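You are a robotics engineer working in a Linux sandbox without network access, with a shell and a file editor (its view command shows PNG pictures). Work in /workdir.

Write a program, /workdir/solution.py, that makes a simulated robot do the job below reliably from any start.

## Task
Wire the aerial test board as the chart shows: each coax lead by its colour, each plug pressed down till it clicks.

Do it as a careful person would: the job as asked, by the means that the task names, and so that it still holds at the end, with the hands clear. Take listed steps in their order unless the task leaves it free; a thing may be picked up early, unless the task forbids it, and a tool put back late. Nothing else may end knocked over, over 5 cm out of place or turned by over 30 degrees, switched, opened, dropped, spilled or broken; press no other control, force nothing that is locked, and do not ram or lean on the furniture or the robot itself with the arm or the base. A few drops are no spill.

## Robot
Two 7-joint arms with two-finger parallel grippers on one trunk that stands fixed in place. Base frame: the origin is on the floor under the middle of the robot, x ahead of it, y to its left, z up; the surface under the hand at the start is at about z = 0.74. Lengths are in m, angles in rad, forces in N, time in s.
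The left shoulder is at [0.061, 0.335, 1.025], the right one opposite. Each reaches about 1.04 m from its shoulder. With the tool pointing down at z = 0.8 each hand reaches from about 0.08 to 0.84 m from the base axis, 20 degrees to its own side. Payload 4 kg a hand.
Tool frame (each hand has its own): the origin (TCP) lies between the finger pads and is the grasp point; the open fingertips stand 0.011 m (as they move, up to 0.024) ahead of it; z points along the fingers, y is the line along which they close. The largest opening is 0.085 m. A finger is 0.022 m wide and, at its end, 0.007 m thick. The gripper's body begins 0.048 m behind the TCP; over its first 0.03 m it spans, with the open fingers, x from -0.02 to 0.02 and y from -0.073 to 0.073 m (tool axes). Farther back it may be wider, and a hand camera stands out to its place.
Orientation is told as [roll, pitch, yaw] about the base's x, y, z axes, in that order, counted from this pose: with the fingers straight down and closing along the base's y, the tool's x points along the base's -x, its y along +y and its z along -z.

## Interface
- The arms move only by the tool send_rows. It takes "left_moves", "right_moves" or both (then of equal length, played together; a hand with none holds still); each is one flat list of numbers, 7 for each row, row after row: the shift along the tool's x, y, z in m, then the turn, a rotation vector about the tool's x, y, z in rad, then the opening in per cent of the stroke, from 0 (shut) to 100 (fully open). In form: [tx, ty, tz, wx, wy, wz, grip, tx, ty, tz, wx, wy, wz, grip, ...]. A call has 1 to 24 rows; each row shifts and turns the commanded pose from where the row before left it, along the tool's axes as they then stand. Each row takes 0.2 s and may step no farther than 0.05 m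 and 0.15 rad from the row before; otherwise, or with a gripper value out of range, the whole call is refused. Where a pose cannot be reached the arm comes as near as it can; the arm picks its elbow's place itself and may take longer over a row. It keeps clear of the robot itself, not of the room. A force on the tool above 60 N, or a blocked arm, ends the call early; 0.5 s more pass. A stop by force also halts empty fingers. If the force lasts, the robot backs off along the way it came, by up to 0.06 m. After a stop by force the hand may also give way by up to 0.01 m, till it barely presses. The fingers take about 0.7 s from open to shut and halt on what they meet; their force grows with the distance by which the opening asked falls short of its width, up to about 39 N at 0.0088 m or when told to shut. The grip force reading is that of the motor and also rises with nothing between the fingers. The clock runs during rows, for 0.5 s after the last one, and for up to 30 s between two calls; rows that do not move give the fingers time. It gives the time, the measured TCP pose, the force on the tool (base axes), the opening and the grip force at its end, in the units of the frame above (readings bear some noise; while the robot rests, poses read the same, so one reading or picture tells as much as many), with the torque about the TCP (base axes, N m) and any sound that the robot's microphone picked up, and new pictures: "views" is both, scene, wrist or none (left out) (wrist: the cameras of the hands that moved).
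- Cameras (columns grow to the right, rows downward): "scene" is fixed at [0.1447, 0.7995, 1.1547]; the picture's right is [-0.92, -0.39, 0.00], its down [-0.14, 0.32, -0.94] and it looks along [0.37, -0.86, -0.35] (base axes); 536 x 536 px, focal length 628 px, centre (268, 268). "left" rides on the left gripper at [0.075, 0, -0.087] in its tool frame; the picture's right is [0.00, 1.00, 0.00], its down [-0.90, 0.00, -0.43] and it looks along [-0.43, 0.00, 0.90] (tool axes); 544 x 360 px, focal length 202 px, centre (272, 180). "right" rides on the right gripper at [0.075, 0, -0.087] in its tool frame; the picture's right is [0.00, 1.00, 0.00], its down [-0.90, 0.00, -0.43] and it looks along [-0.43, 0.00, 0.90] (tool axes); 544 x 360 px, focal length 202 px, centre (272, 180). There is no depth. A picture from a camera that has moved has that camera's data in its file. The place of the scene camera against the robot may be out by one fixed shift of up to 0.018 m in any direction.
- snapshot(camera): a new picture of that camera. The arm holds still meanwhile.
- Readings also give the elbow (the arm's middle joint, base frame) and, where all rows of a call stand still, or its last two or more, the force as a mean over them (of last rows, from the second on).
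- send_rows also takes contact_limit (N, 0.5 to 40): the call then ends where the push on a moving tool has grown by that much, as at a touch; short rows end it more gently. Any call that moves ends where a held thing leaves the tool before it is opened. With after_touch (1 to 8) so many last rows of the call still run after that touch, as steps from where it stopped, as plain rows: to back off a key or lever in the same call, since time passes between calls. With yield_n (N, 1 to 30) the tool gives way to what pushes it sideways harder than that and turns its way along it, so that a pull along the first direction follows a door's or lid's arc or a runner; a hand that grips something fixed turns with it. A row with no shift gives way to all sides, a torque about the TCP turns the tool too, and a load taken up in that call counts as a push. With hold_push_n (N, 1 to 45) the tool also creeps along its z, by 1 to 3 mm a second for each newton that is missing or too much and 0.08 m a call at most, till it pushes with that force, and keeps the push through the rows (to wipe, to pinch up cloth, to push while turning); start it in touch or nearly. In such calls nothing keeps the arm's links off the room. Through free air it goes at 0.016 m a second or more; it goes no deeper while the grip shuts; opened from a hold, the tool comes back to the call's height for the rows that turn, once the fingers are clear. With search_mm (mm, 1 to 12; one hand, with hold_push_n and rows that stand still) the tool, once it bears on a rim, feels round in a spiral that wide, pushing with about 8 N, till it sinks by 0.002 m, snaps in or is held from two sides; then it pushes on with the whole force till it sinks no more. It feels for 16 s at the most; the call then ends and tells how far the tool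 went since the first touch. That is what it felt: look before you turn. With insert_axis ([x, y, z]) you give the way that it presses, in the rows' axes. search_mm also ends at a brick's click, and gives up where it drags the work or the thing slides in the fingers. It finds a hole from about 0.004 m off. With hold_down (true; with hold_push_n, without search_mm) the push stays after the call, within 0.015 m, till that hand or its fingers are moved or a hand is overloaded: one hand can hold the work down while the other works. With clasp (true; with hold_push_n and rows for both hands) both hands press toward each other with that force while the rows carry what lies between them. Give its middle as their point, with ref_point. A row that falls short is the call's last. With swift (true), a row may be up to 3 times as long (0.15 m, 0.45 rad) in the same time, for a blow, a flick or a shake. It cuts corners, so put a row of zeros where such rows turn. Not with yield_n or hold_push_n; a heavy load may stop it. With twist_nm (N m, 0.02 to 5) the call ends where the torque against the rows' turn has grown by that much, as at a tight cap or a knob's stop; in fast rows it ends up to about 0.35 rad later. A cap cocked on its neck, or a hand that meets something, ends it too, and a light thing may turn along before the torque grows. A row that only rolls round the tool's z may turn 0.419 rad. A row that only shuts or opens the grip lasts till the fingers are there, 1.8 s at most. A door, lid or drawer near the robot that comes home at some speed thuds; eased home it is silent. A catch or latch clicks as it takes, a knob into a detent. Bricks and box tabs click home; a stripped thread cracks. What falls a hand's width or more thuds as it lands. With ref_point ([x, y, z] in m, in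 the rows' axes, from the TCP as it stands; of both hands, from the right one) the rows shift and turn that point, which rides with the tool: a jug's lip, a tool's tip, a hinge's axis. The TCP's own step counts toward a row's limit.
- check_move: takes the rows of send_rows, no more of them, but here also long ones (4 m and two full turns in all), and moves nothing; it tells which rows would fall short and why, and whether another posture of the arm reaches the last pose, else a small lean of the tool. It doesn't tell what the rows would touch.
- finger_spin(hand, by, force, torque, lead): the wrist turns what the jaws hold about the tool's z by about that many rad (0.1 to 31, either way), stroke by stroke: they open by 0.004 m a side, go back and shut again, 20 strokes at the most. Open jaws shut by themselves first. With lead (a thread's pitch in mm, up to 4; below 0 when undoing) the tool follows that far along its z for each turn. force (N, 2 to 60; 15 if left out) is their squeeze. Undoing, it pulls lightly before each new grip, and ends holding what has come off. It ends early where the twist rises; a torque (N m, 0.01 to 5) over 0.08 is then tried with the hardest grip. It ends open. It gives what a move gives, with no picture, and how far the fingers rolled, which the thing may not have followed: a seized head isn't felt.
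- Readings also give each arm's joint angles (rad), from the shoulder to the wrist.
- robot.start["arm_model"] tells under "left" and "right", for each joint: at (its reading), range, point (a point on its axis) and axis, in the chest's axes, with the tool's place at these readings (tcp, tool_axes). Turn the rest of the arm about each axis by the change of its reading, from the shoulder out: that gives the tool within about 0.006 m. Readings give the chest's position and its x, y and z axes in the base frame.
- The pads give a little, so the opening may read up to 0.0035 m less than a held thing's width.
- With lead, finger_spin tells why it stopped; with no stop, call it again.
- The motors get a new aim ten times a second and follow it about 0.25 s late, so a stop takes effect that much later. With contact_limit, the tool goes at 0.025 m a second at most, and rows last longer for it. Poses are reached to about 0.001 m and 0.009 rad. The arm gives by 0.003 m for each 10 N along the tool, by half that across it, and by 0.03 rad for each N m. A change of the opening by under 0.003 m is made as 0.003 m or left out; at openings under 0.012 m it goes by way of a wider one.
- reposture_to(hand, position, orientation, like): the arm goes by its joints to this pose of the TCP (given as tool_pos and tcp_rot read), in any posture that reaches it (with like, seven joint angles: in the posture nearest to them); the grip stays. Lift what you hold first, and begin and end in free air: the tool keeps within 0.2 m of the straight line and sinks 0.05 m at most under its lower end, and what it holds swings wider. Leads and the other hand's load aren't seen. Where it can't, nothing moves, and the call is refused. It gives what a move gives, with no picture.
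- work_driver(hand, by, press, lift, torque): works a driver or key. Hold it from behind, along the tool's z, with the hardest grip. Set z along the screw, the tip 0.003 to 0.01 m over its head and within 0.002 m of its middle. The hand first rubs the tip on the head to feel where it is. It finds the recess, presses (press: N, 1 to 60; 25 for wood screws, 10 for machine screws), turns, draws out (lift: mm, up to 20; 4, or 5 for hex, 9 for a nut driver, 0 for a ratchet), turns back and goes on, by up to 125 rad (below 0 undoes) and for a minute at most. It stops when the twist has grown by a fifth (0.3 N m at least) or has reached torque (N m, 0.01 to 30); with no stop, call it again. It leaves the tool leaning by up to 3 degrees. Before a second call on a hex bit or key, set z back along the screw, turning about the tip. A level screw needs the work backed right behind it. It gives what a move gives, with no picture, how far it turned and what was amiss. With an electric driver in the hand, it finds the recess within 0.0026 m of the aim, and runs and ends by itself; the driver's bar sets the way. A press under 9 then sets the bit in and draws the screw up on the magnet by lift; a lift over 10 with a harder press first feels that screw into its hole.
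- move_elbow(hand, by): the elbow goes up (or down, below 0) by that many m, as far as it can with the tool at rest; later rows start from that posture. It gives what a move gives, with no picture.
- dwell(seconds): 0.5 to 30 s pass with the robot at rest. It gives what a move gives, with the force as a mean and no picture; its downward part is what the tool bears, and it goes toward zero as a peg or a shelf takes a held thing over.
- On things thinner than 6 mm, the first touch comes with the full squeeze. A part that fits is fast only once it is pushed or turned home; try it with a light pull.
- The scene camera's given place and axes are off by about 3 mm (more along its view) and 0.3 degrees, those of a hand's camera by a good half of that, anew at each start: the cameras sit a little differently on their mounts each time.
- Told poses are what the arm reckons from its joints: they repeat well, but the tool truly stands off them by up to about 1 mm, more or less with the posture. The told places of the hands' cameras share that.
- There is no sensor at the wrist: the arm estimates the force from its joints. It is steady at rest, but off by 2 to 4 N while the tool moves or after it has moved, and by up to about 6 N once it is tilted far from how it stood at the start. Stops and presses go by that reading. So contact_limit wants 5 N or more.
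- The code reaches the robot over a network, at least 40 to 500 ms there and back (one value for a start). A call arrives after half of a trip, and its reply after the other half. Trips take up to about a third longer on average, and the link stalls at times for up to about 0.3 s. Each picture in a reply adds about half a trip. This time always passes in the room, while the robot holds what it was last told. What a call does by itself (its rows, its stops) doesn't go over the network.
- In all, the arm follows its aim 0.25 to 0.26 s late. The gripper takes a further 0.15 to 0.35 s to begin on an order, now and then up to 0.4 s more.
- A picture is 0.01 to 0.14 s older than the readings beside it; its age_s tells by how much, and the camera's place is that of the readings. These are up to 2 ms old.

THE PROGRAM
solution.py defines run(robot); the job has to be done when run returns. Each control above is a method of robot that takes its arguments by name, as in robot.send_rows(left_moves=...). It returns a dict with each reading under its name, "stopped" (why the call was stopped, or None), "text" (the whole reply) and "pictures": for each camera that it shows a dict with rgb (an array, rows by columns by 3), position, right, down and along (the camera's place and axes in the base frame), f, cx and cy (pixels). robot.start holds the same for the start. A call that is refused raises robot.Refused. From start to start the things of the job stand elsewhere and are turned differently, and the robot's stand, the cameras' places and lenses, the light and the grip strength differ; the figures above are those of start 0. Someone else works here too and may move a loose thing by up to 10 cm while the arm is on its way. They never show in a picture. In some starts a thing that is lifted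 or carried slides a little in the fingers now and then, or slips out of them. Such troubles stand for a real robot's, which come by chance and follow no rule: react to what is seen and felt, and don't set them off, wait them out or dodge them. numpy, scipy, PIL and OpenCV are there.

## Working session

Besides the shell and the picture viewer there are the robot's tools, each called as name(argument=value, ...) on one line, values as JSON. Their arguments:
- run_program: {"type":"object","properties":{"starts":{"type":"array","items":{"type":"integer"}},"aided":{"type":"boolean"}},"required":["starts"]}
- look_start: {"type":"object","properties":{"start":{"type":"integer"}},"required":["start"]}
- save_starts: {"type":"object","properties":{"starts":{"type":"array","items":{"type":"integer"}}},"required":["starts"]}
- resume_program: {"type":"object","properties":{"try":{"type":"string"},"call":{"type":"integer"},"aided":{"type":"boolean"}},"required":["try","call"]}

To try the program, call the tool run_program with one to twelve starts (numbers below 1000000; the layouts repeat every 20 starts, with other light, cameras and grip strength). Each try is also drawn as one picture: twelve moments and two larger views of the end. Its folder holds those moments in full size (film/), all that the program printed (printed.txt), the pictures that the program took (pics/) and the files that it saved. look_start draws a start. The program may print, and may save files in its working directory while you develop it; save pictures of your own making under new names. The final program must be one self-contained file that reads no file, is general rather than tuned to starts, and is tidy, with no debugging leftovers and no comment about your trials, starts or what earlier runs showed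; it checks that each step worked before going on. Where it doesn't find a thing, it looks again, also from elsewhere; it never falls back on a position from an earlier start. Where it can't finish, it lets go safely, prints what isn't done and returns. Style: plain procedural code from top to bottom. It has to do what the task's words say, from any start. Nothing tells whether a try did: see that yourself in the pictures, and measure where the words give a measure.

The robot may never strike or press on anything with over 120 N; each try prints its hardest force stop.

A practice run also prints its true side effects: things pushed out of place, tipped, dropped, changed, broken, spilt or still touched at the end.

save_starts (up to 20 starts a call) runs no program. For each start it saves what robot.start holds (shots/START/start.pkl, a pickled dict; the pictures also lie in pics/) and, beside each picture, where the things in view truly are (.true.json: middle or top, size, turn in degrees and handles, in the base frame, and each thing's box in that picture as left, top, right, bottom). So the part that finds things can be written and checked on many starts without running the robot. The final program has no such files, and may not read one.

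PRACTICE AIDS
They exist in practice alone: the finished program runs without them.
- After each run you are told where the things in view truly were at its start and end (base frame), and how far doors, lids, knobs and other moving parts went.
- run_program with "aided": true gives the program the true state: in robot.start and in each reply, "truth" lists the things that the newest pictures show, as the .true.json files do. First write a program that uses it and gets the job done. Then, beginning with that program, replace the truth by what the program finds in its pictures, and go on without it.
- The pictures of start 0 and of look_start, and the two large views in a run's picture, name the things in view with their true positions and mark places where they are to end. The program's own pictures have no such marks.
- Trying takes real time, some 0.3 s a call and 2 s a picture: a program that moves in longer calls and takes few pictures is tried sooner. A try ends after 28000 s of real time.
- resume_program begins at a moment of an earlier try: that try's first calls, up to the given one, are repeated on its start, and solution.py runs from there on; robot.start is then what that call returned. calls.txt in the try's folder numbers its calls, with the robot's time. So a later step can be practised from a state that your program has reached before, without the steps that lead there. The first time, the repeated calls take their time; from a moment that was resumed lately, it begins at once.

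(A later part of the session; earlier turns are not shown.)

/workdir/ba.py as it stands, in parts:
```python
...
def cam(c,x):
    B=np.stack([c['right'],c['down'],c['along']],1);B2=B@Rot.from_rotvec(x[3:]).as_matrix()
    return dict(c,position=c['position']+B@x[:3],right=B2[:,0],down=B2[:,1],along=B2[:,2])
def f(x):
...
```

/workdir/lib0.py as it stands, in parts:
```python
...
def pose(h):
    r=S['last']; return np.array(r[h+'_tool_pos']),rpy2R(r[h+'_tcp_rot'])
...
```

```bash
cd /workdir; mkdir -p src; cat > src/a_head.py <<'EOF'
"""Wire the aerial test board as its chart shows.

The hand cameras find the board, the chart and the plugs.  A plug that lies flat is taken
with the hand leaning over its cord, so that a quarter turn of the wrist stands it upright.
The first plug of a lead goes in while the second is laid on a free part of the table, from
where it is fetched in turn.  A plug counts as home only when its click has been heard.

Lengths are in m and angles in rad.  A pose is a pair: position, matrix of the tool's axes.
"""
from types import SimpleNamespace

import cv2
import numpy as np
from scipy.optimize import least_squares, linear_sum_assignment
from scipy.spatial.transform import Rotation

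HANDS = ("left", "right")
UP = np.array([0.0, 0.0, 1.0])
TABLE = 0.74

# The board in its own frame: u runs back from the front row of sockets, v to the left of its
# middle, and heights count from the table.
SOCKETS = {
    "amplifier IN": (0.0, 0.149, 0.044), "amplifier OUT": (0.0, 0.103, 0.044),
    "earth block IN": (0.0, 0.045, 0.036), "earth block OUT": (0.0, -0.001, 0.036),
    "splitter IN": (0.0, -0.0575, 0.040), "splitter OUT 1": (0.0, -0.1035, 0.040),
    "splitter OUT 2": (0.0, -0.1495, 0.040), "source OUT": (0.13, 0.130, 0.058),
    "meter A": (0.13, -0.0075, 0.058), "meter B": (0.13, -0.0575, 0.058),
}
BOXES = {  # u from, u to, v from, v to, height
    "plate": (-0.06, 0.19, -0.185, 0.185, 0.012), "source": (0.09, 0.17, 0.05, 0.16, 0.050),
    "meter": (0.09, 0.17, -0.159, 0.02, 0.050), "amplifier": (-0.032, 0.032, 0.082, 0.17, 0.036),
    "earth block": (-0.032, 0.032, -0.017, 0.062, 0.028), "splitter": (-0.032, 0.032, -0.17, -0.037, 0.032),
}
BOARD_PATCHES = (  # colour, u from, u to, v from, v to, height
    ("orange", 0.093, 0.167, -0.085, 0.017, 0.05), ("orange", 0.093, 0.099, -0.156, -0.09, 0.05),
    ("azure", 0.093, 0.167, 0.053, 0.157, 0.05), ("wood", 0.05, 0.075, -0.18, 0.18, 0.012),
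    ("wood", -0.057, -0.045, -0.18, 0.18, 0.012), ("plain", -0.09, -0.066, -0.18, 0.18, 0.0),
    ("plain", -0.028, 0.028, -0.165, -0.04, 0.032), ("plain", -0.028, 0.028, 0.085, 0.165, 0.036),
)
# The bench that the board is screwed to, in the board's frame.
FRONT_EDGE, BACK_WALL, RIGHT_WALL, LEFT_EDGE = -0.171, 0.5, -0.585, 0.65

# The chart: s runs up the leaning sheet and w to the left of its middle.
CHART_LEAN, CHART_LENGTH, CHART_HALF_WIDTH = np.radians(30), 0.308, 0.212
CHART_PATCHES = (  # colour, s from, s to, w from, w to
    ("orange", 0.173, 0.232, -0.169, 0.018), ("azure", 0.173, 0.232, 0.058, 0.171),
    ("plain", 0.24, 0.265, -0.2, 0.2), ("plain", 0.045, 0.062, -0.2, 0.2),
    ("plain", 0.17, 0.235, 0.025, 0.051), ("plain", 0.17, 0.235, 0.178, 0.205),
    ("plain", 0.17, 0.235, -0.205, -0.176), ("plain", 0.164, 0.166, -0.17, 0.13),
)

# A plug, measured back from its metal tip: the coloured parts as (from, to, radius).
PLUG_PARTS = ((0.010, 0.037, 0.0075), (0.037, 0.039, 0.0058), (0.039, 0.048, 0.0035))
PLUG_RADIUS, PLUG_MIDDLE, PLUG_LENGTH, PIN_LENGTH = 0.0075, 0.024, 0.048, 0.010
CORD_LENGTH = 0.30
HUES = {"red": (-15, 15), "yellow": (41, 70), "green": (95, 165), "blue": (214, 245), "purple": (260, 320)}

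# What the open fingers hide in a hand's picture: the outline's left half, in pixels.
FINGER_OUTLINE = ((0, 360), (0, 325), (60, 270), (118, 255), (148, 228), (164, 202), (209, 202),
                  (208, 248), (192, 288), (205, 303), (272, 303), (272, 360))


# ---------------------------------------------------------------- geometry

def unit(vector):
    return vector / np.linalg.norm(vector, axis=-1, keepdims=True)


def heading(angle):
    return np.array([np.cos(angle), np.sin(angle), 0.0])


def wrap(angle):
    return (angle + np.pi) % (2 * np.pi) - np.pi


def turned(axis, angle):
    """Rotation matrices about a unit axis, for one angle or an array of them."""
    return Rotation.from_rotvec(np.multiply.outer(angle, axis)).as_matrix()


def turn_between(axes, other):
    """The rotation vector, in the first set of axes, that leads to the second."""
    return Rotation.from_matrix(axes.T @ other).as_rotvec()


def tool_axes(roll, pitch, yaw):
    return Rotation.from_euler("xyz", [roll, pitch, yaw]).as_matrix() @ np.diag([-1.0, 1.0, -1.0])


def tool_angles(axes):
    return Rotation.from_matrix(axes @ np.diag([-1.0, 1.0, -1.0])).as_euler("xyz")


def to_base(stand, points):
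    """Points of a thing that stands on the table at (x, y, yaw), in the base frame."""
    return np.asarray(points) @ turned(UP, stand[2]).T + [stand[0], stand[1], TABLE]


def from_base(stand, points):
    return (np.asarray(points) - [stand[0], stand[1], TABLE]) @ turned(UP, stand[2])


def on_sheet(s, w):
    """A point of the chart's sheet in the chart's frame."""
    return np.stack([s * np.sin(CHART_LEAN), w, s * np.cos(CHART_LEAN)], -1)


def socket_top(job, name):
    return to_base(job.board, SOCKETS[name])


def between(start, end, step, turn):
    """Poses along the straight way from one pose (left out) to another, no farther apart than given."""
    shift, spin = end[0] - start[0], turn_between(start[1], end[1])
    count = max(1, int(np.ceil(max(np.linalg.norm(shift) / step, np.linalg.norm(spin) / turn))))
    return [(start[0] + shift * k / count, start[1] @ Rotation.from_rotvec(spin * k / count).as_matrix())
            for k in range(1, count + 1)]


def route(corners):
    poses = [corners[0]]
    for start, end in zip(corners, corners[1:]):
        poses += between(start, end, 0.035, 0.17)
    return poses


def shifted(pose, shift):
    return pose[0] + shift, pose[1]


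EOF
cat > src/b_see.py <<'EOF'
# ---------------------------------------------------------------- pictures

def ramp(value, low, high):
    return np.clip((value - low) / (high - low), 0, 1)


def develop(picture):
    """A hand's picture, white-balanced and split into hue, saturation and brightness."""
    rgb = picture["rgb"].astype(np.float32) / 255
    height, width = rgb.shape[:2]
    clear = np.ones((height, width), np.uint8)
    outline = np.array(FINGER_OUTLINE, np.int32)
    cv2.fillPoly(clear, [outline], 0)
    cv2.fillPoly(clear, [outline * [-1, 1] + [width, 0]], 0)
    brightest, dullest = rgb.max(2), rgb.min(2)
    grey = (dullest > 0.78 * brightest) & (brightest > 0.25) & (brightest < 0.9) & (clear > 0)
    if grey.sum() > 2000:
        cast = np.median(rgb[grey] / rgb[grey].mean(1, keepdims=True), 0)
        rgb = rgb / cast.astype(np.float32)
    hue, saturation, brightness = cv2.split(cv2.cvtColor(cv2.GaussianBlur(rgb, (0, 0), 0.5), cv2.COLOR_RGB2HSV))
    axes = np.stack([picture["right"], picture["down"], picture["along"]], 1)
    return SimpleNamespace(hue=hue, saturation=saturation, brightness=brightness, grey=rgb.mean(2),
                           clear=clear.astype(np.float32), eye=np.array(picture["position"]), axes=axes,
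                           f=picture["f"], centre=np.array([picture["cx"], picture["cy"]]) - 0.5)


def remounted(view, mount):
    """The view with its camera shifted and turned by the six numbers of a mounting error."""
    place = {"eye": view.eye + view.axes @ mount[:3], "axes": view.axes @ Rotation.from_rotvec(mount[3:]).as_matrix()}
    return SimpleNamespace(**{**vars(view), **place})


def project(view, points):
    local = (points - view.eye) @ view.axes
    return view.centre + view.f * local[..., :2] / np.maximum(local[..., 2:], 1e-3)


def rays(view, pixels):
    flat = (pixels - view.centre) / view.f
    return unit(np.concatenate([flat, np.ones_like(flat[..., :1])], -1) @ view.axes.T)


def at_height(view, pixels, height):
    way = rays(view, pixels)
    return view.eye + way * (height - view.eye[2]) / np.minimum(way[..., 2:], -1e-3)


def sample(image, view, points):
    """The image's values where the points appear in it, and zero outside."""
    column, row = np.moveaxis(np.rint(np.clip(project(view, points), -1, 1e4)).astype(int), -1, 0)
    return np.pad(image, 1)[np.minimum(row + 1, image.shape[0] + 1), np.minimum(column + 1, image.shape[1] + 1)]


def lead_mask(view, colour):
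    """How surely each pixel has a lead's colour, from 0 to 1."""
    low, high = HUES[colour]
    hue = (view.hue + 30) % 360 - 30
    return (ramp(hue, low - 1.5, low + 1.5) * ramp(hue, high + 3, high - 3)
            * ramp(view.saturation, 0.15, 0.4) * ramp(view.brightness, 0.06, 0.12))


def surface_masks(view):
    """The pixels that may belong to each of the surfaces that the board and the chart are known by."""
    warm = (view.hue > 15) & (view.hue < 46)
    return {"orange": warm & (view.saturation > 0.6), "wood": warm & (view.saturation > 0.22) & (view.saturation < 0.7),
            "azure": (view.hue > 190) & (view.hue < 220) & (view.saturation > 0.3), "plain": view.saturation < 0.25}


def patch_points(patch, step):
    """A grid over a patch given as (colour, from, to, from, to, ...)."""
    first, second = (np.linspace(low, high, 2 + int((high - low) / step)) for low, high in (patch[1:3], patch[3:5]))
    return [grid.ravel() for grid in np.meshgrid(first, second)]


def match_stand(views, pattern, middle, reach):
    """The stand (x, y, yaw) within reach of the middle at which a pattern of (colour, points)
    agrees best with the views, and that agreement, 1 at the most."""
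    masks = [surface_masks(view) for view in views]
    best, steps = np.array(middle, float), np.array([0.012, 0.012, 0.09])
    for spans in (np.array(reach), steps * 1.01, steps / 2.99):
        xs, ys, yaws = (best[k] + steps[k] * np.arange(-(spans[k] // steps[k]), spans[k] // steps[k] + 1) for k in range(3))
        shifts = np.stack([grid.ravel() for grid in np.meshgrid(xs, ys, [0.0])], -1)
        scores = np.zeros((len(yaws), len(shifts)))
        for row, yaw in zip(scores, yaws):
            for colour, points in pattern:
                where = to_base((0, 0, yaw), points) + shifts[:, None]
                seen = sum(sample(view.clear, view, where).mean(1) for view in views)
                agree = sum(sample(view.clear * mask[colour], view, where).mean(1) for view, mask in zip(views, masks))
                row += np.log(agree / np.maximum(seen, 0.5) + 0.05) * (1 if colour in ("orange", "azure") else 0.4)
        row, column = np.unravel_index(scores.argmax(), scores.shape)
        best, steps = np.array([*shifts[column, :2], yaws[row]]), steps / 3
    weight = sum(1 if colour in ("orange", "azure") else 0.4 for colour, _ in pattern)
    return best, np.exp(scores.max() / weight) - 0.05


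def match_board(views):
    pattern = []
    for patch in BOARD_PATCHES:
        u, v = patch_points(patch, 0.025)
        pattern.append((patch[0], np.stack([u, v, np.full_like(u, patch[5])], -1)))
    return match_stand(views, pattern, (0.45, 0.0, 0.0), (0.2, 0.3, 0.4))


def match_chart(views, middle, reach):
    pattern = [(patch[0], on_sheet(*patch_points(patch, 0.02))) for patch in CHART_PATCHES]
    return match_stand(views, pattern, middle, reach)


def socket_pixel(view, top):
    """Where the dark disc in a bright ring that tops a socket appears, near the given point; or None."""
    step, half, slack = 0.00025, 26, 32
    line = np.arange(-half - slack, half + slack + 1) * step
    grid = top + np.stack(np.meshgrid(line, line, [0.0]), -1)[:, :, 0]
    if sample(view.clear, view, grid[slack:-slack, slack:-slack]).min() == 0:
        return None
    pixels = project(view, grid).astype(np.float32)
    radius = np.hypot(*np.meshgrid(line[slack:-slack], line[slack:-slack])).astype(np.float32)
    patch = cv2.remap(view.grey, pixels[..., 0], pixels[..., 1], cv2.INTER_CUBIC)
    fit = np.nan_to_num(cv2.matchTemplate(patch, ramp(radius, 0.0042, 0.0052), cv2.TM_CCOEFF_NORMED,
                                          mask=np.float32(radius < 0.0062)), posinf=0)
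    row, column = np.unravel_index(fit.argmax(), fit.shape)
    return pixels[row + half, column + half] if fit.max() > 0.8 else None


def fit_board(board, views):
    """Refine the board's stand and both cameras' mounting errors on the sockets in (hand, view) pairs.

    Returns the stand, the errors and how many sightings of each hand agree with them."""
    guess = np.r_[board, np.zeros(12)]
    for _ in range(2):
        sightings = []
        for hand, view in views:
            first = 3 + 6 * HANDS.index(hand)
            for place in SOCKETS.values():
                pixel = socket_pixel(remounted(view, guess[first:first + 6]), to_base(guess[:3], place))
                if pixel is not None:
                    sightings.append((first, view, place, pixel))

        def misses(x):
            gaps = [project(remounted(view, x[first:first + 6]), to_base(x[:3], place)) - pixel
                    for first, view, place, pixel in sightings]
            return np.concatenate(gaps + [0.4 * x[3:] / np.tile([0.002] * 3 + [0.003] * 3, 2)])

        guess = least_squares(misses, guess, loss="cauchy", f_scale=0.7, x_scale=0.001).x
    close = np.hypot(*misses(guess)[:-12].reshape(-1, 2).T) < 1.2
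    counts = [sum(ok and seen[0] == first for ok, seen in zip(close, sightings)) for first in (3, 9)]
    return guess[:3], dict(zip(HANDS, guess[3:].reshape(2, 6))), dict(zip(HANDS, counts))


def read_wiring(view, chart):
    """The two sockets that the chart marks in each colour, or None where it is not plain to read."""
    names, colours = list(SOCKETS), list(HUES) * 2
    u, v, _ = np.array(list(SOCKETS.values())).T
    dots = np.stack([0.094 + 0.83 * u, 1.08 * v], -1)
    disc = np.array([(0, 0), (1, 0), (-1, 0), (0, 1), (0, -1), (0.7, 0.7), (0.7, -0.7), (-0.7, 0.7), (-0.7, -0.7)]) * 0.003
    masks = [lead_mask(view, colour) * view.clear for colour in colours]
    best, wiring = 0.6, None
    for slip in np.stack(np.meshgrid(*[np.linspace(-0.006, 0.006, 7)] * 2), -1).reshape(-1, 2):
        points = to_base(chart, on_sheet(*np.moveaxis(dots[:, None] + disc + slip, -1, 0)))
        shares = np.array([sample(mask, view, points).mean(1) for mask in masks])
        rows, columns = linear_sum_assignment(-shares)
        if shares[rows, columns].min() > best:
            best = shares[rows, columns].min()
            wiring = {colour: sorted(names[columns[row]] for row in rows if colours[row] == colour) for colour in HUES}
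    return wiring


def plug_cover(middle, axis, eye, ways, blur):
    """How far the coloured part of a plug covers each of the rays from the eye, from 0 to 1."""
    offset = middle - eye
    cos = ways @ axis
    sin = np.sqrt(np.maximum(1 - cos ** 2, 1e-4))
    beside = np.abs(np.cross(ways, axis) @ offset) / sin
    back = PLUG_MIDDLE - ((ways @ offset) * cos - offset @ axis) / sin ** 2
    squash = np.maximum(np.abs(cos), 0.15)
    outside = np.inf
    for start, end, radius in PLUG_PARTS:
        beyond = np.maximum(0, np.maximum(start - back, back - end)) * sin / squash
        reach = np.hypot(beside, beyond) + 1e-9
        outside = np.minimum(outside, (reach - radius) * reach / (np.hypot(beside, beyond / squash) + 1e-9))
    return 0.5 - 0.5 * np.tanh(outside / blur)


def plug_axis(yaw, dip):
    return np.cos(dip) * heading(yaw) - np.sin(dip) * UP


def plug_window(view, mask, middle):
    """The rays near a plug's middle that the fingers leave clear, the mask's values there and a pixel's size."""
    size = np.linalg.norm(middle - view.eye) / view.f
    span = np.arange(-int(0.045 / size), int(0.045 / size) + 1)
    pixels = np.stack(np.meshgrid(span, span), -1).reshape(-1, 2) + np.rint(project(view, middle)).astype(int)
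    pixels = pixels[np.all((pixels >= 0) & (pixels < mask.shape[::-1]), 1)]
    ways = rays(view, pixels)
    keep = (np.linalg.norm(np.cross(ways, middle - view.eye), axis=1) < 0.03) & (view.clear[pixels[:, 1], pixels[:, 0]] > 0)
    return ways[keep], mask[pixels[keep, 1], pixels[keep, 0]], size


def fit_plug(views, masks, middle, starts):
    """Fit a plug to the masks near a point, trying each (yaw, dip) in starts.  Returns it, or None.

    The plug has a middle, an axis that points to its tip, and a score: its overlap with the masks."""
    windows = [(view.eye, *plug_window(view, mask, middle)) for view, mask in zip(views, masks)]
    if min(len(window[1]) for window in windows) < 50:
        return None

    def covers(x, blur):
        return [plug_cover(x[:3], plug_axis(*x[3:]), eye, ways, max(blur, 0.7 * size)) for eye, ways, _, size in windows]

    def misses(x, blur):
        sunk = max(0, TABLE + PLUG_RADIUS - x[2])
        return np.concatenate([cover - window[2] for cover, window in zip(covers(x, blur), windows)] + [[sunk * 3000]])

    scale = [0.001] * 3 + [0.05] * 2
    rough = [least_squares(misses, np.r_[middle, start], args=(0.002,), x_scale=scale, max_nfev=12) for start in starts]
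    fine = [least_squares(misses, fit.x, args=(0,), x_scale=scale, max_nfev=15) for fit in sorted(rough, key=lambda fit: fit.cost)[:2]]
    x = min(fine, key=lambda fit: fit.cost).x
    score = min((cover * window[2]).sum() / (np.maximum(cover, window[2] * wide).sum() + 1e-6)
                for cover, wide, window in zip(covers(x, 0), [2 * near for near in covers(x, 0.004)], windows))
    if x[2] < TABLE + PLUG_RADIUS + 0.002 and abs(x[4]) < 0.09:
        x[2], x[4] = TABLE + PLUG_RADIUS, 0
    return SimpleNamespace(middle=x[:3], axis=plug_axis(*x[3:]), score=score)


def bench_mask(job, view, colour):
    """The lead's mask without the chart and without what lies beyond the bench."""
    mask = lead_mask(view, colour) * view.clear
    rows, columns = np.nonzero(mask)
    pixels = np.stack([columns, rows], -1)
    u, v, _ = from_base(job.board, at_height(view, pixels, TABLE + 0.02)).T
    away = (u < FRONT_EDGE - 0.08) | (u > BACK_WALL) | (v < RIGHT_WALL) | (v > LEFT_EDGE)
    for height in (0.03, 0.07, 0.11, 0.16, 0.22):
        x, y, z = from_base(job.chart, at_height(view, pixels, TABLE + height)).T
        away |= (x > z * np.tan(CHART_LEAN)) & (np.abs(y) < CHART_HALF_WIDTH - 0.015) & (view.eye[2] > TABLE + height)
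    mask[rows[away], columns[away]] = 0
    return mask


def thickness(mask):
    """Each pixel's distance from the edge of the mask, with glints filled in."""
    solid = cv2.morphologyEx(np.uint8(mask > 0.5), cv2.MORPH_CLOSE, np.ones((2, 2), np.uint8))
    return cv2.distanceTransform(solid, cv2.DIST_L2, 5)


def find_plugs(job, views, colour):
    """The loose plugs of a colour that both views show, the clearest first."""
    masks = [bench_mask(job, view, colour) for view in views]
    depths = [thickness(mask) for mask in masks]
    rows, columns = np.nonzero(depths[0] >= 2)
    pixels = np.stack([columns, rows], -1)
    points = np.concatenate([at_height(views[0], pixels, TABLE + height) for height in np.arange(PLUG_RADIUS, 0.1, 0.004)])
    radii = np.array([sample(depth, view, points) * ((points - view.eye) @ view.axes[:, 2]) / view.f
                      for view, depth in zip(views, depths)])
    likely = (radii.min(0) > 0.005) & (radii.max(0) < 0.0115)
    for name in job.seated:
        likely &= np.linalg.norm(points - socket_top(job, name) - 0.015 * UP, axis=1) > 0.02
    points, merit = points[likely], (radii.min(0) - 0.03 * points[:, 2])[likely]
    plugs = []
    for _ in range(8):
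        if len(points) == 0:
            break
        near = np.linalg.norm(points - points[merit.argmax()], axis=1) < 0.016
        level = near & (np.abs(points[:, 2] - points[merit.argmax(), 2]) < 0.001)
        middle = points[level].mean(0)
        along = np.linalg.svd(points[level] - middle, full_matrices=False)[2][0]
        yaw = np.arctan2(along[1], along[0])
        plug = fit_plug(views, masks, middle, [(yaw + turn, dip) for turn in (0, np.pi) for dip in (0, 0.8)])
        if plug and plug.score > 0.6 and all(np.linalg.norm(plug.middle - other.middle) > 0.012 for other in plugs):
            plugs.append(plug)
            near |= np.linalg.norm(np.cross(unit(points - views[0].eye), plug.middle - views[0].eye), axis=1) < 0.012
        points, merit = points[~near], merit[~near]
    return sorted(plugs, key=lambda plug: -plug.score)[:2]


def table_clutter(job, view):
    """Points of the leads that lie on the table, by colour: rows of x, y and the thickness there."""
    clutter = {}
    for colour in HUES:
        depth = thickness(bench_mask(job, view, colour))
        rows, columns = np.nonzero(depth)
        pixels = np.stack([columns, rows], -1)
        keep = np.ones(len(rows), bool)
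        for name, (u0, u1, v0, v1, top) in BOXES.items():
            for height in (0, top / 2, top):
                u, v, _ = from_base(job.board, at_height(view, pixels, TABLE + height)).T
                keep &= (u < u0 - 0.003) | (u > u1 + 0.003) | (v < v0 - 0.003) | (v > v1 + 0.003)
        points = at_height(view, pixels, TABLE + 0.005)
        widest = cv2.dilate(depth, np.ones((9, 9), np.uint8))[rows, columns]
        points[:, 2] = 2 * widest * ((points - view.eye) @ view.axes[:, 2]) / view.f
        clutter[colour] = points[keep]
    return clutter


EOF
cat > t_see.py <<'EOF'
exec(open('src/a_head.py').read()+open('src/b_see.py').read())
import pickle,json,time,sys
np.set_printoptions(precision=3,suppress=True,linewidth=170)
for i in map(int,sys.argv[1:]):
    s=pickle.load(open(f'shots/{i}/start.pkl','rb'));V=[develop(s['pictures'][h]) for h in HANDS];t=time.time()
    b,sc=match_board(V);t1=time.time()-t
    b2,m,n=fit_board(b,list(zip(HANDS,V)))
    th=[t for c in('left','right','scene') for t in json.load(open(f'shots/{i}/pics/000_{c}.true.json'))['things']]
    ch=[t for t in th if 'chart' in t['name']]
    c,cs=match_chart(V,(b2[0]+0.25,b2[1],0),(0.1,0.22,0.35))
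    ct=None
    if ch: y=np.radians(ch[0]['yaw']+90);ct=np.r_[(ch[0]['centre']-0.096*heading(y))[:2],y]
    print(i,b,'%.2f'%sc,b2,list(map(int,n.values())),'chart',c,'%.2f'%cs,ct,'%.1f %.1f'%(t1,time.time()-t))
EOF
python3 t_see.py $(seq 0 19)
```

```text
0 [ 0.473 -0.085 -0.01 ] 0.95 [ 0.471 -0.086 -0.002] [9, 10] chart [ 0.683 -0.071 -0.02 ] 0.53 [ 0.684 -0.069 -0.017] 0.5 1.1
1 [ 0.417 -0.035  0.   ] 0.76 [ 0.417 -0.035 -0.001] [10, 7] chart [ 0.631 -0.082 -0.09 ] 0.59 [ 0.64  -0.081 -0.07 ] 0.6 1.1
2 [ 0.421 -0.036  0.   ] 0.94 [ 0.42  -0.035  0.001] [9, 7] chart [0.599 0.049 0.08 ] 0.41 [0.67  0.049 0.105] 0.6 1.1
3 [ 0.417 -0.039  0.01 ] 0.92 [ 0.417 -0.035 -0.002] [9, 7] chart [0.574 0.037 0.07 ] 0.33 [0.688 0.038 0.07 ] 0.5 1.0
4 [ 0.37  -0.135 -0.01 ] 0.92 [ 0.371 -0.135  0.003] [7, 10] chart [ 0.53  -0.211  0.39 ] 0.31 [ 0.653 -0.132 -0.105] 0.5 1.0
5 [ 0.463  0.025 -0.06 ] 0.86 [0.469 0.014 0.002] [5, 9] chart [ 0.667 -0.07  -0.02 ] 0.28 [ 0.707 -0.07   0.   ] 0.5 1.0
6 [ 0.366  0.065 -0.01 ] 0.94 [0.367 0.065 0.001] [3, 10] chart [0.532 0.186 0.13 ] 0.35 [0.59 0.17 0.14] 0.6 1.1
7 [ 0.519 -0.033  0.   ] 0.92 [ 0.521 -0.035 -0.001] [9, 9] chart [0.676 0.069 0.38 ] 0.09 [ 0.761 -0.093 -0.087] 0.6 1.2
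8 [ 0.367  0.016 -0.01 ] 0.84 [ 0.37   0.014 -0.001] [9, 3] chart [ 0.641  0.146 -0.04 ] 0.46 [ 0.647  0.145 -0.035] 0.6 1.1
9 [ 0.373 -0.037  0.01 ] 0.83 [ 0.371 -0.035  0.004] [9, 10] chart [ 0.642 -0.099  0.18 ] 0.60 [ 0.653 -0.095  0.122] 0.6 1.2
10 [ 0.469 -0.081 -0.02 ] 0.93 [ 0.469 -0.085 -0.003] [9, 10] chart [0.62  0.061 0.01 ] 0.15 [0.696 0.004 0.   ] 0.7 1.2
11 [0.421 0.065 0.   ] 0.92 [0.421 0.063 0.001] [7, 10] chart [ 0.579  0.235 -0.08 ] 0.21 [0.661 0.163 0.087] 0.6 1.2
12 [ 0.519 -0.084 -0.01 ] 0.94 [ 0.521 -0.085  0.003] [4, 9] chart [ 0.667 -0.317  0.38 ] 0.13 None 0.6 1.2
13 [ 0.421 -0.037  0.   ] 0.96 [ 0.421 -0.036  0.002] [10, 10] chart [ 0.605 -0.067 -0.2  ] 0.23 [ 0.678 -0.099  0.157] 0.6 1.1
14 [0.469 0.015 0.   ] 0.92 [0.471 0.015 0.002] [9, 9] chart [ 0.639 -0.101 -0.04 ] 0.16 None 0.5 1.1
15 [ 0.367 -0.035 -0.02 ] 0.83 [ 0.37  -0.035 -0.005] [10, 10] chart [ 0.546 -0.072  0.27 ] 0.35 [ 0.623 -0.12   0.052] 0.5 1.1
16 [0.369 0.012 0.   ] 0.83 [ 0.37   0.015 -0.001] [8, 10] chart [ 0.566 -0.075 -0.02 ] 0.54 [ 0.59  -0.082 -0.14 ] 0.6 1.1
17 [ 0.418 -0.084  0.   ] 0.92 [ 0.42  -0.084  0.002] [10, 7] chart [ 0.598 -0.022  0.16 ] 0.26 [ 0.687 -0.082  0.157] 0.6 1.2
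18 [ 0.367 -0.084 -0.02 ] 0.90 [ 0.37  -0.084  0.002] [8, 7] chart [0.556 0.016 0.   ] 0.43 [0.637 0.022 0.087] 0.6 1.2
19 [0.417 0.013 0.   ] 0.91 [0.417 0.014 0.003] [7, 10] chart [ 0.595 -0.116  0.27 ] 0.44 [ 0.647 -0.075  0.017] 0.6 1.2
```

```bash
cd /workdir; ls; cat src/a_head.py
```

```text
ba.py
cs.pkl
lib0.py
log.txt
pics
runs
shots
solution.py
src
start0
t_see.py
v
vw.py
"""Wire the aerial test board as its chart shows.

The hand cameras find the board, the chart and the plugs.  A plug that lies flat is taken
with the hand leaning over its cord, so that a quarter turn of the wrist stands it upright.
The first plug of a lead goes in while the second is laid on a free part of the table, from
where it is fetched in turn.  A plug counts as home only when its click has been heard.

Lengths are in m and angles in rad.  A pose is a pair: position, matrix of the tool's axes.
"""
from types import SimpleNamespace

import cv2
import numpy as np
from scipy.optimize import least_squares, linear_sum_assignment
from scipy.spatial.transform import Rotation

HANDS = ("left", "right")
UP = np.array([0.0, 0.0, 1.0])
TABLE = 0.74

# The board in its own frame: u runs back from the front row of sockets, v to the left of its
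# middle, and heights count from the table.
SOCKETS = {
    "amplifier IN": (0.0, 0.149, 0.044), "amplifier OUT": (0.0, 0.103, 0.044),
    "earth block IN": (0.0, 0.045, 0.036), "earth block OUT": (0.0, -0.001, 0.036),
    "splitter IN": (0.0, -0.0575, 0.040), "splitter OUT 1": (0.0, -0.1035, 0.040),
    "splitter OUT 2": (0.0, -0.1495, 0.040), "source OUT": (0.13, 0.130, 0.058),
    "meter A": (0.13, -0.0075, 0.058), "meter B": (0.13, -0.0575, 0.058),
}
BOXES = {  # u from, u to, v from, v to, height
    "plate": (-0.06, 0.19, -0.185, 0.185, 0.012), "source": (0.09, 0.17, 0.05, 0.16, 0.050),
    "meter": (0.09, 0.17, -0.159, 0.02, 0.050), "amplifier": (-0.032, 0.032, 0.082, 0.17, 0.036),
    "earth block": (-0.032, 0.032, -0.017, 0.062, 0.028), "splitter": (-0.032, 0.032, -0.17, -0.037, 0.032),
}
BOARD_PATCHES = (  # colour, u from, u to, v from, v to, height
    ("orange", 0.093, 0.167, -0.085, 0.017, 0.05), ("orange", 0.093, 0.099, -0.156, -0.09, 0.05),
    ("azure", 0.093, 0.167, 0.053, 0.157, 0.05), ("wood", 0.05, 0.075, -0.18, 0.18, 0.012),
    ("wood", -0.057, -0.045, -0.18, 0.18, 0.012), ("plain", -0.09, -0.066, -0.18, 0.18, 0.0),
    ("plain", -0.028, 0.028, -0.165, -0.04, 0.032), ("plain", -0.028, 0.028, 0.085, 0.165, 0.036),
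)
# The bench that the board is screwed to, in the board's frame.
FRONT_EDGE, BACK_WALL, RIGHT_WALL, LEFT_EDGE = -0.171, 0.5, -0.585, 0.65

# The chart: s runs up the leaning sheet and w to the left of its middle.
CHART_LEAN, CHART_LENGTH, CHART_HALF_WIDTH = np.radians(30), 0.308, 0.212
CHART_PATCHES = (  # colour, s from, s to, w from, w to
    ("orange", 0.173, 0.232, -0.169, 0.018), ("azure", 0.173, 0.232, 0.058, 0.171),
    ("plain", 0.24, 0.265, -0.2, 0.2), ("plain", 0.045, 0.062, -0.2, 0.2),
    ("plain", 0.17, 0.235, 0.025, 0.051), ("plain", 0.17, 0.235, 0.178, 0.205),
    ("plain", 0.17, 0.235, -0.205, -0.176), ("plain", 0.164, 0.166, -0.17, 0.13),
)

# A plug, measured back from its metal tip: the coloured parts as (from, to, radius).
PLUG_PARTS = ((0.010, 0.037, 0.0075), (0.037, 0.039, 0.0058), (0.039, 0.048, 0.0035))
PLUG_RADIUS, PLUG_MIDDLE, PLUG_LENGTH, PIN_LENGTH = 0.0075, 0.024, 0.048, 0.010
CORD_LENGTH = 0.30
HUES = {"red": (-15, 15), "yellow": (41, 70), "green": (95, 165), "blue": (214, 245), "purple": (260, 320)}

# What the open fingers hide in a hand's picture: the outline's left half, in pixels.
FINGER_OUTLINE = ((0, 360), (0, 325), (60, 270), (118, 255), (148, 228), (164, 202), (209, 202),
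                  (208, 248), (192, 288), (205, 303), (272, 303), (272, 360))


# ---------------------------------------------------------------- geometry

def unit(vector):
    return vector / np.linalg.norm(vector, axis=-1, keepdims=True)


def heading(angle):
    return np.array([np.cos(angle), np.sin(angle), 0.0])


def wrap(angle):
    return (angle + np.pi) % (2 * np.pi) - np.pi


def turned(axis, angle):
    """Rotation matrices about a unit axis, for one angle or an array of them."""
    return Rotation.from_rotvec(np.multiply.outer(angle, axis)).as_matrix()


def turn_between(axes, other):
    """The rotation vector, in the first set of axes, that leads to the second."""
    return Rotation.from_matrix(axes.T @ other).as_rotvec()


def tool_axes(roll, pitch, yaw):
    return Rotation.from_euler("xyz", [roll, pitch, yaw]).as_matrix() @ np.diag([-1.0, 1.0, -1.0])


def tool_angles(axes):
    return Rotation.from_matrix(axes @ np.diag([-1.0, 1.0, -1.0])).as_euler("xyz")


def to_base(stand, points):
    """Points of a thing that stands on the table at (x, y, yaw), in the base frame."""
    return np.asarray(points) @ turned(UP, stand[2]).T + [stand[0], stand[1], TABLE]


def from_base(stand, points):
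    return (np.asarray(points) - [stand[0], stand[1], TABLE]) @ turned(UP, stand[2])


def on_sheet(s, w):
    """A point of the chart's sheet in the chart's frame."""
    return np.stack([s * np.sin(CHART_LEAN), w, s * np.cos(CHART_LEAN)], -1)


def socket_top(job, name):
    return to_base(job.board, SOCKETS[name])


def between(start, end, step, turn):
    """Poses along the straight way from one pose (left out) to another, no farther apart than given."""
    shift, spin = end[0] - start[0], turn_between(start[1], end[1])
    count = max(1, int(np.ceil(max(np.linalg.norm(shift) / step, np.linalg.norm(spin) / turn))))
    return [(start[0] + shift * k / count, start[1] @ Rotation.from_rotvec(spin * k / count).as_matrix())
            for k in range(1, count + 1)]


def route(corners):
    poses = [corners[0]]
    for start, end in zip(corners, corners[1:]):
        poses += between(start, end, 0.035, 0.17)
    return poses


def shifted(pose, shift):
    return pose[0] + shift, pose[1]
```

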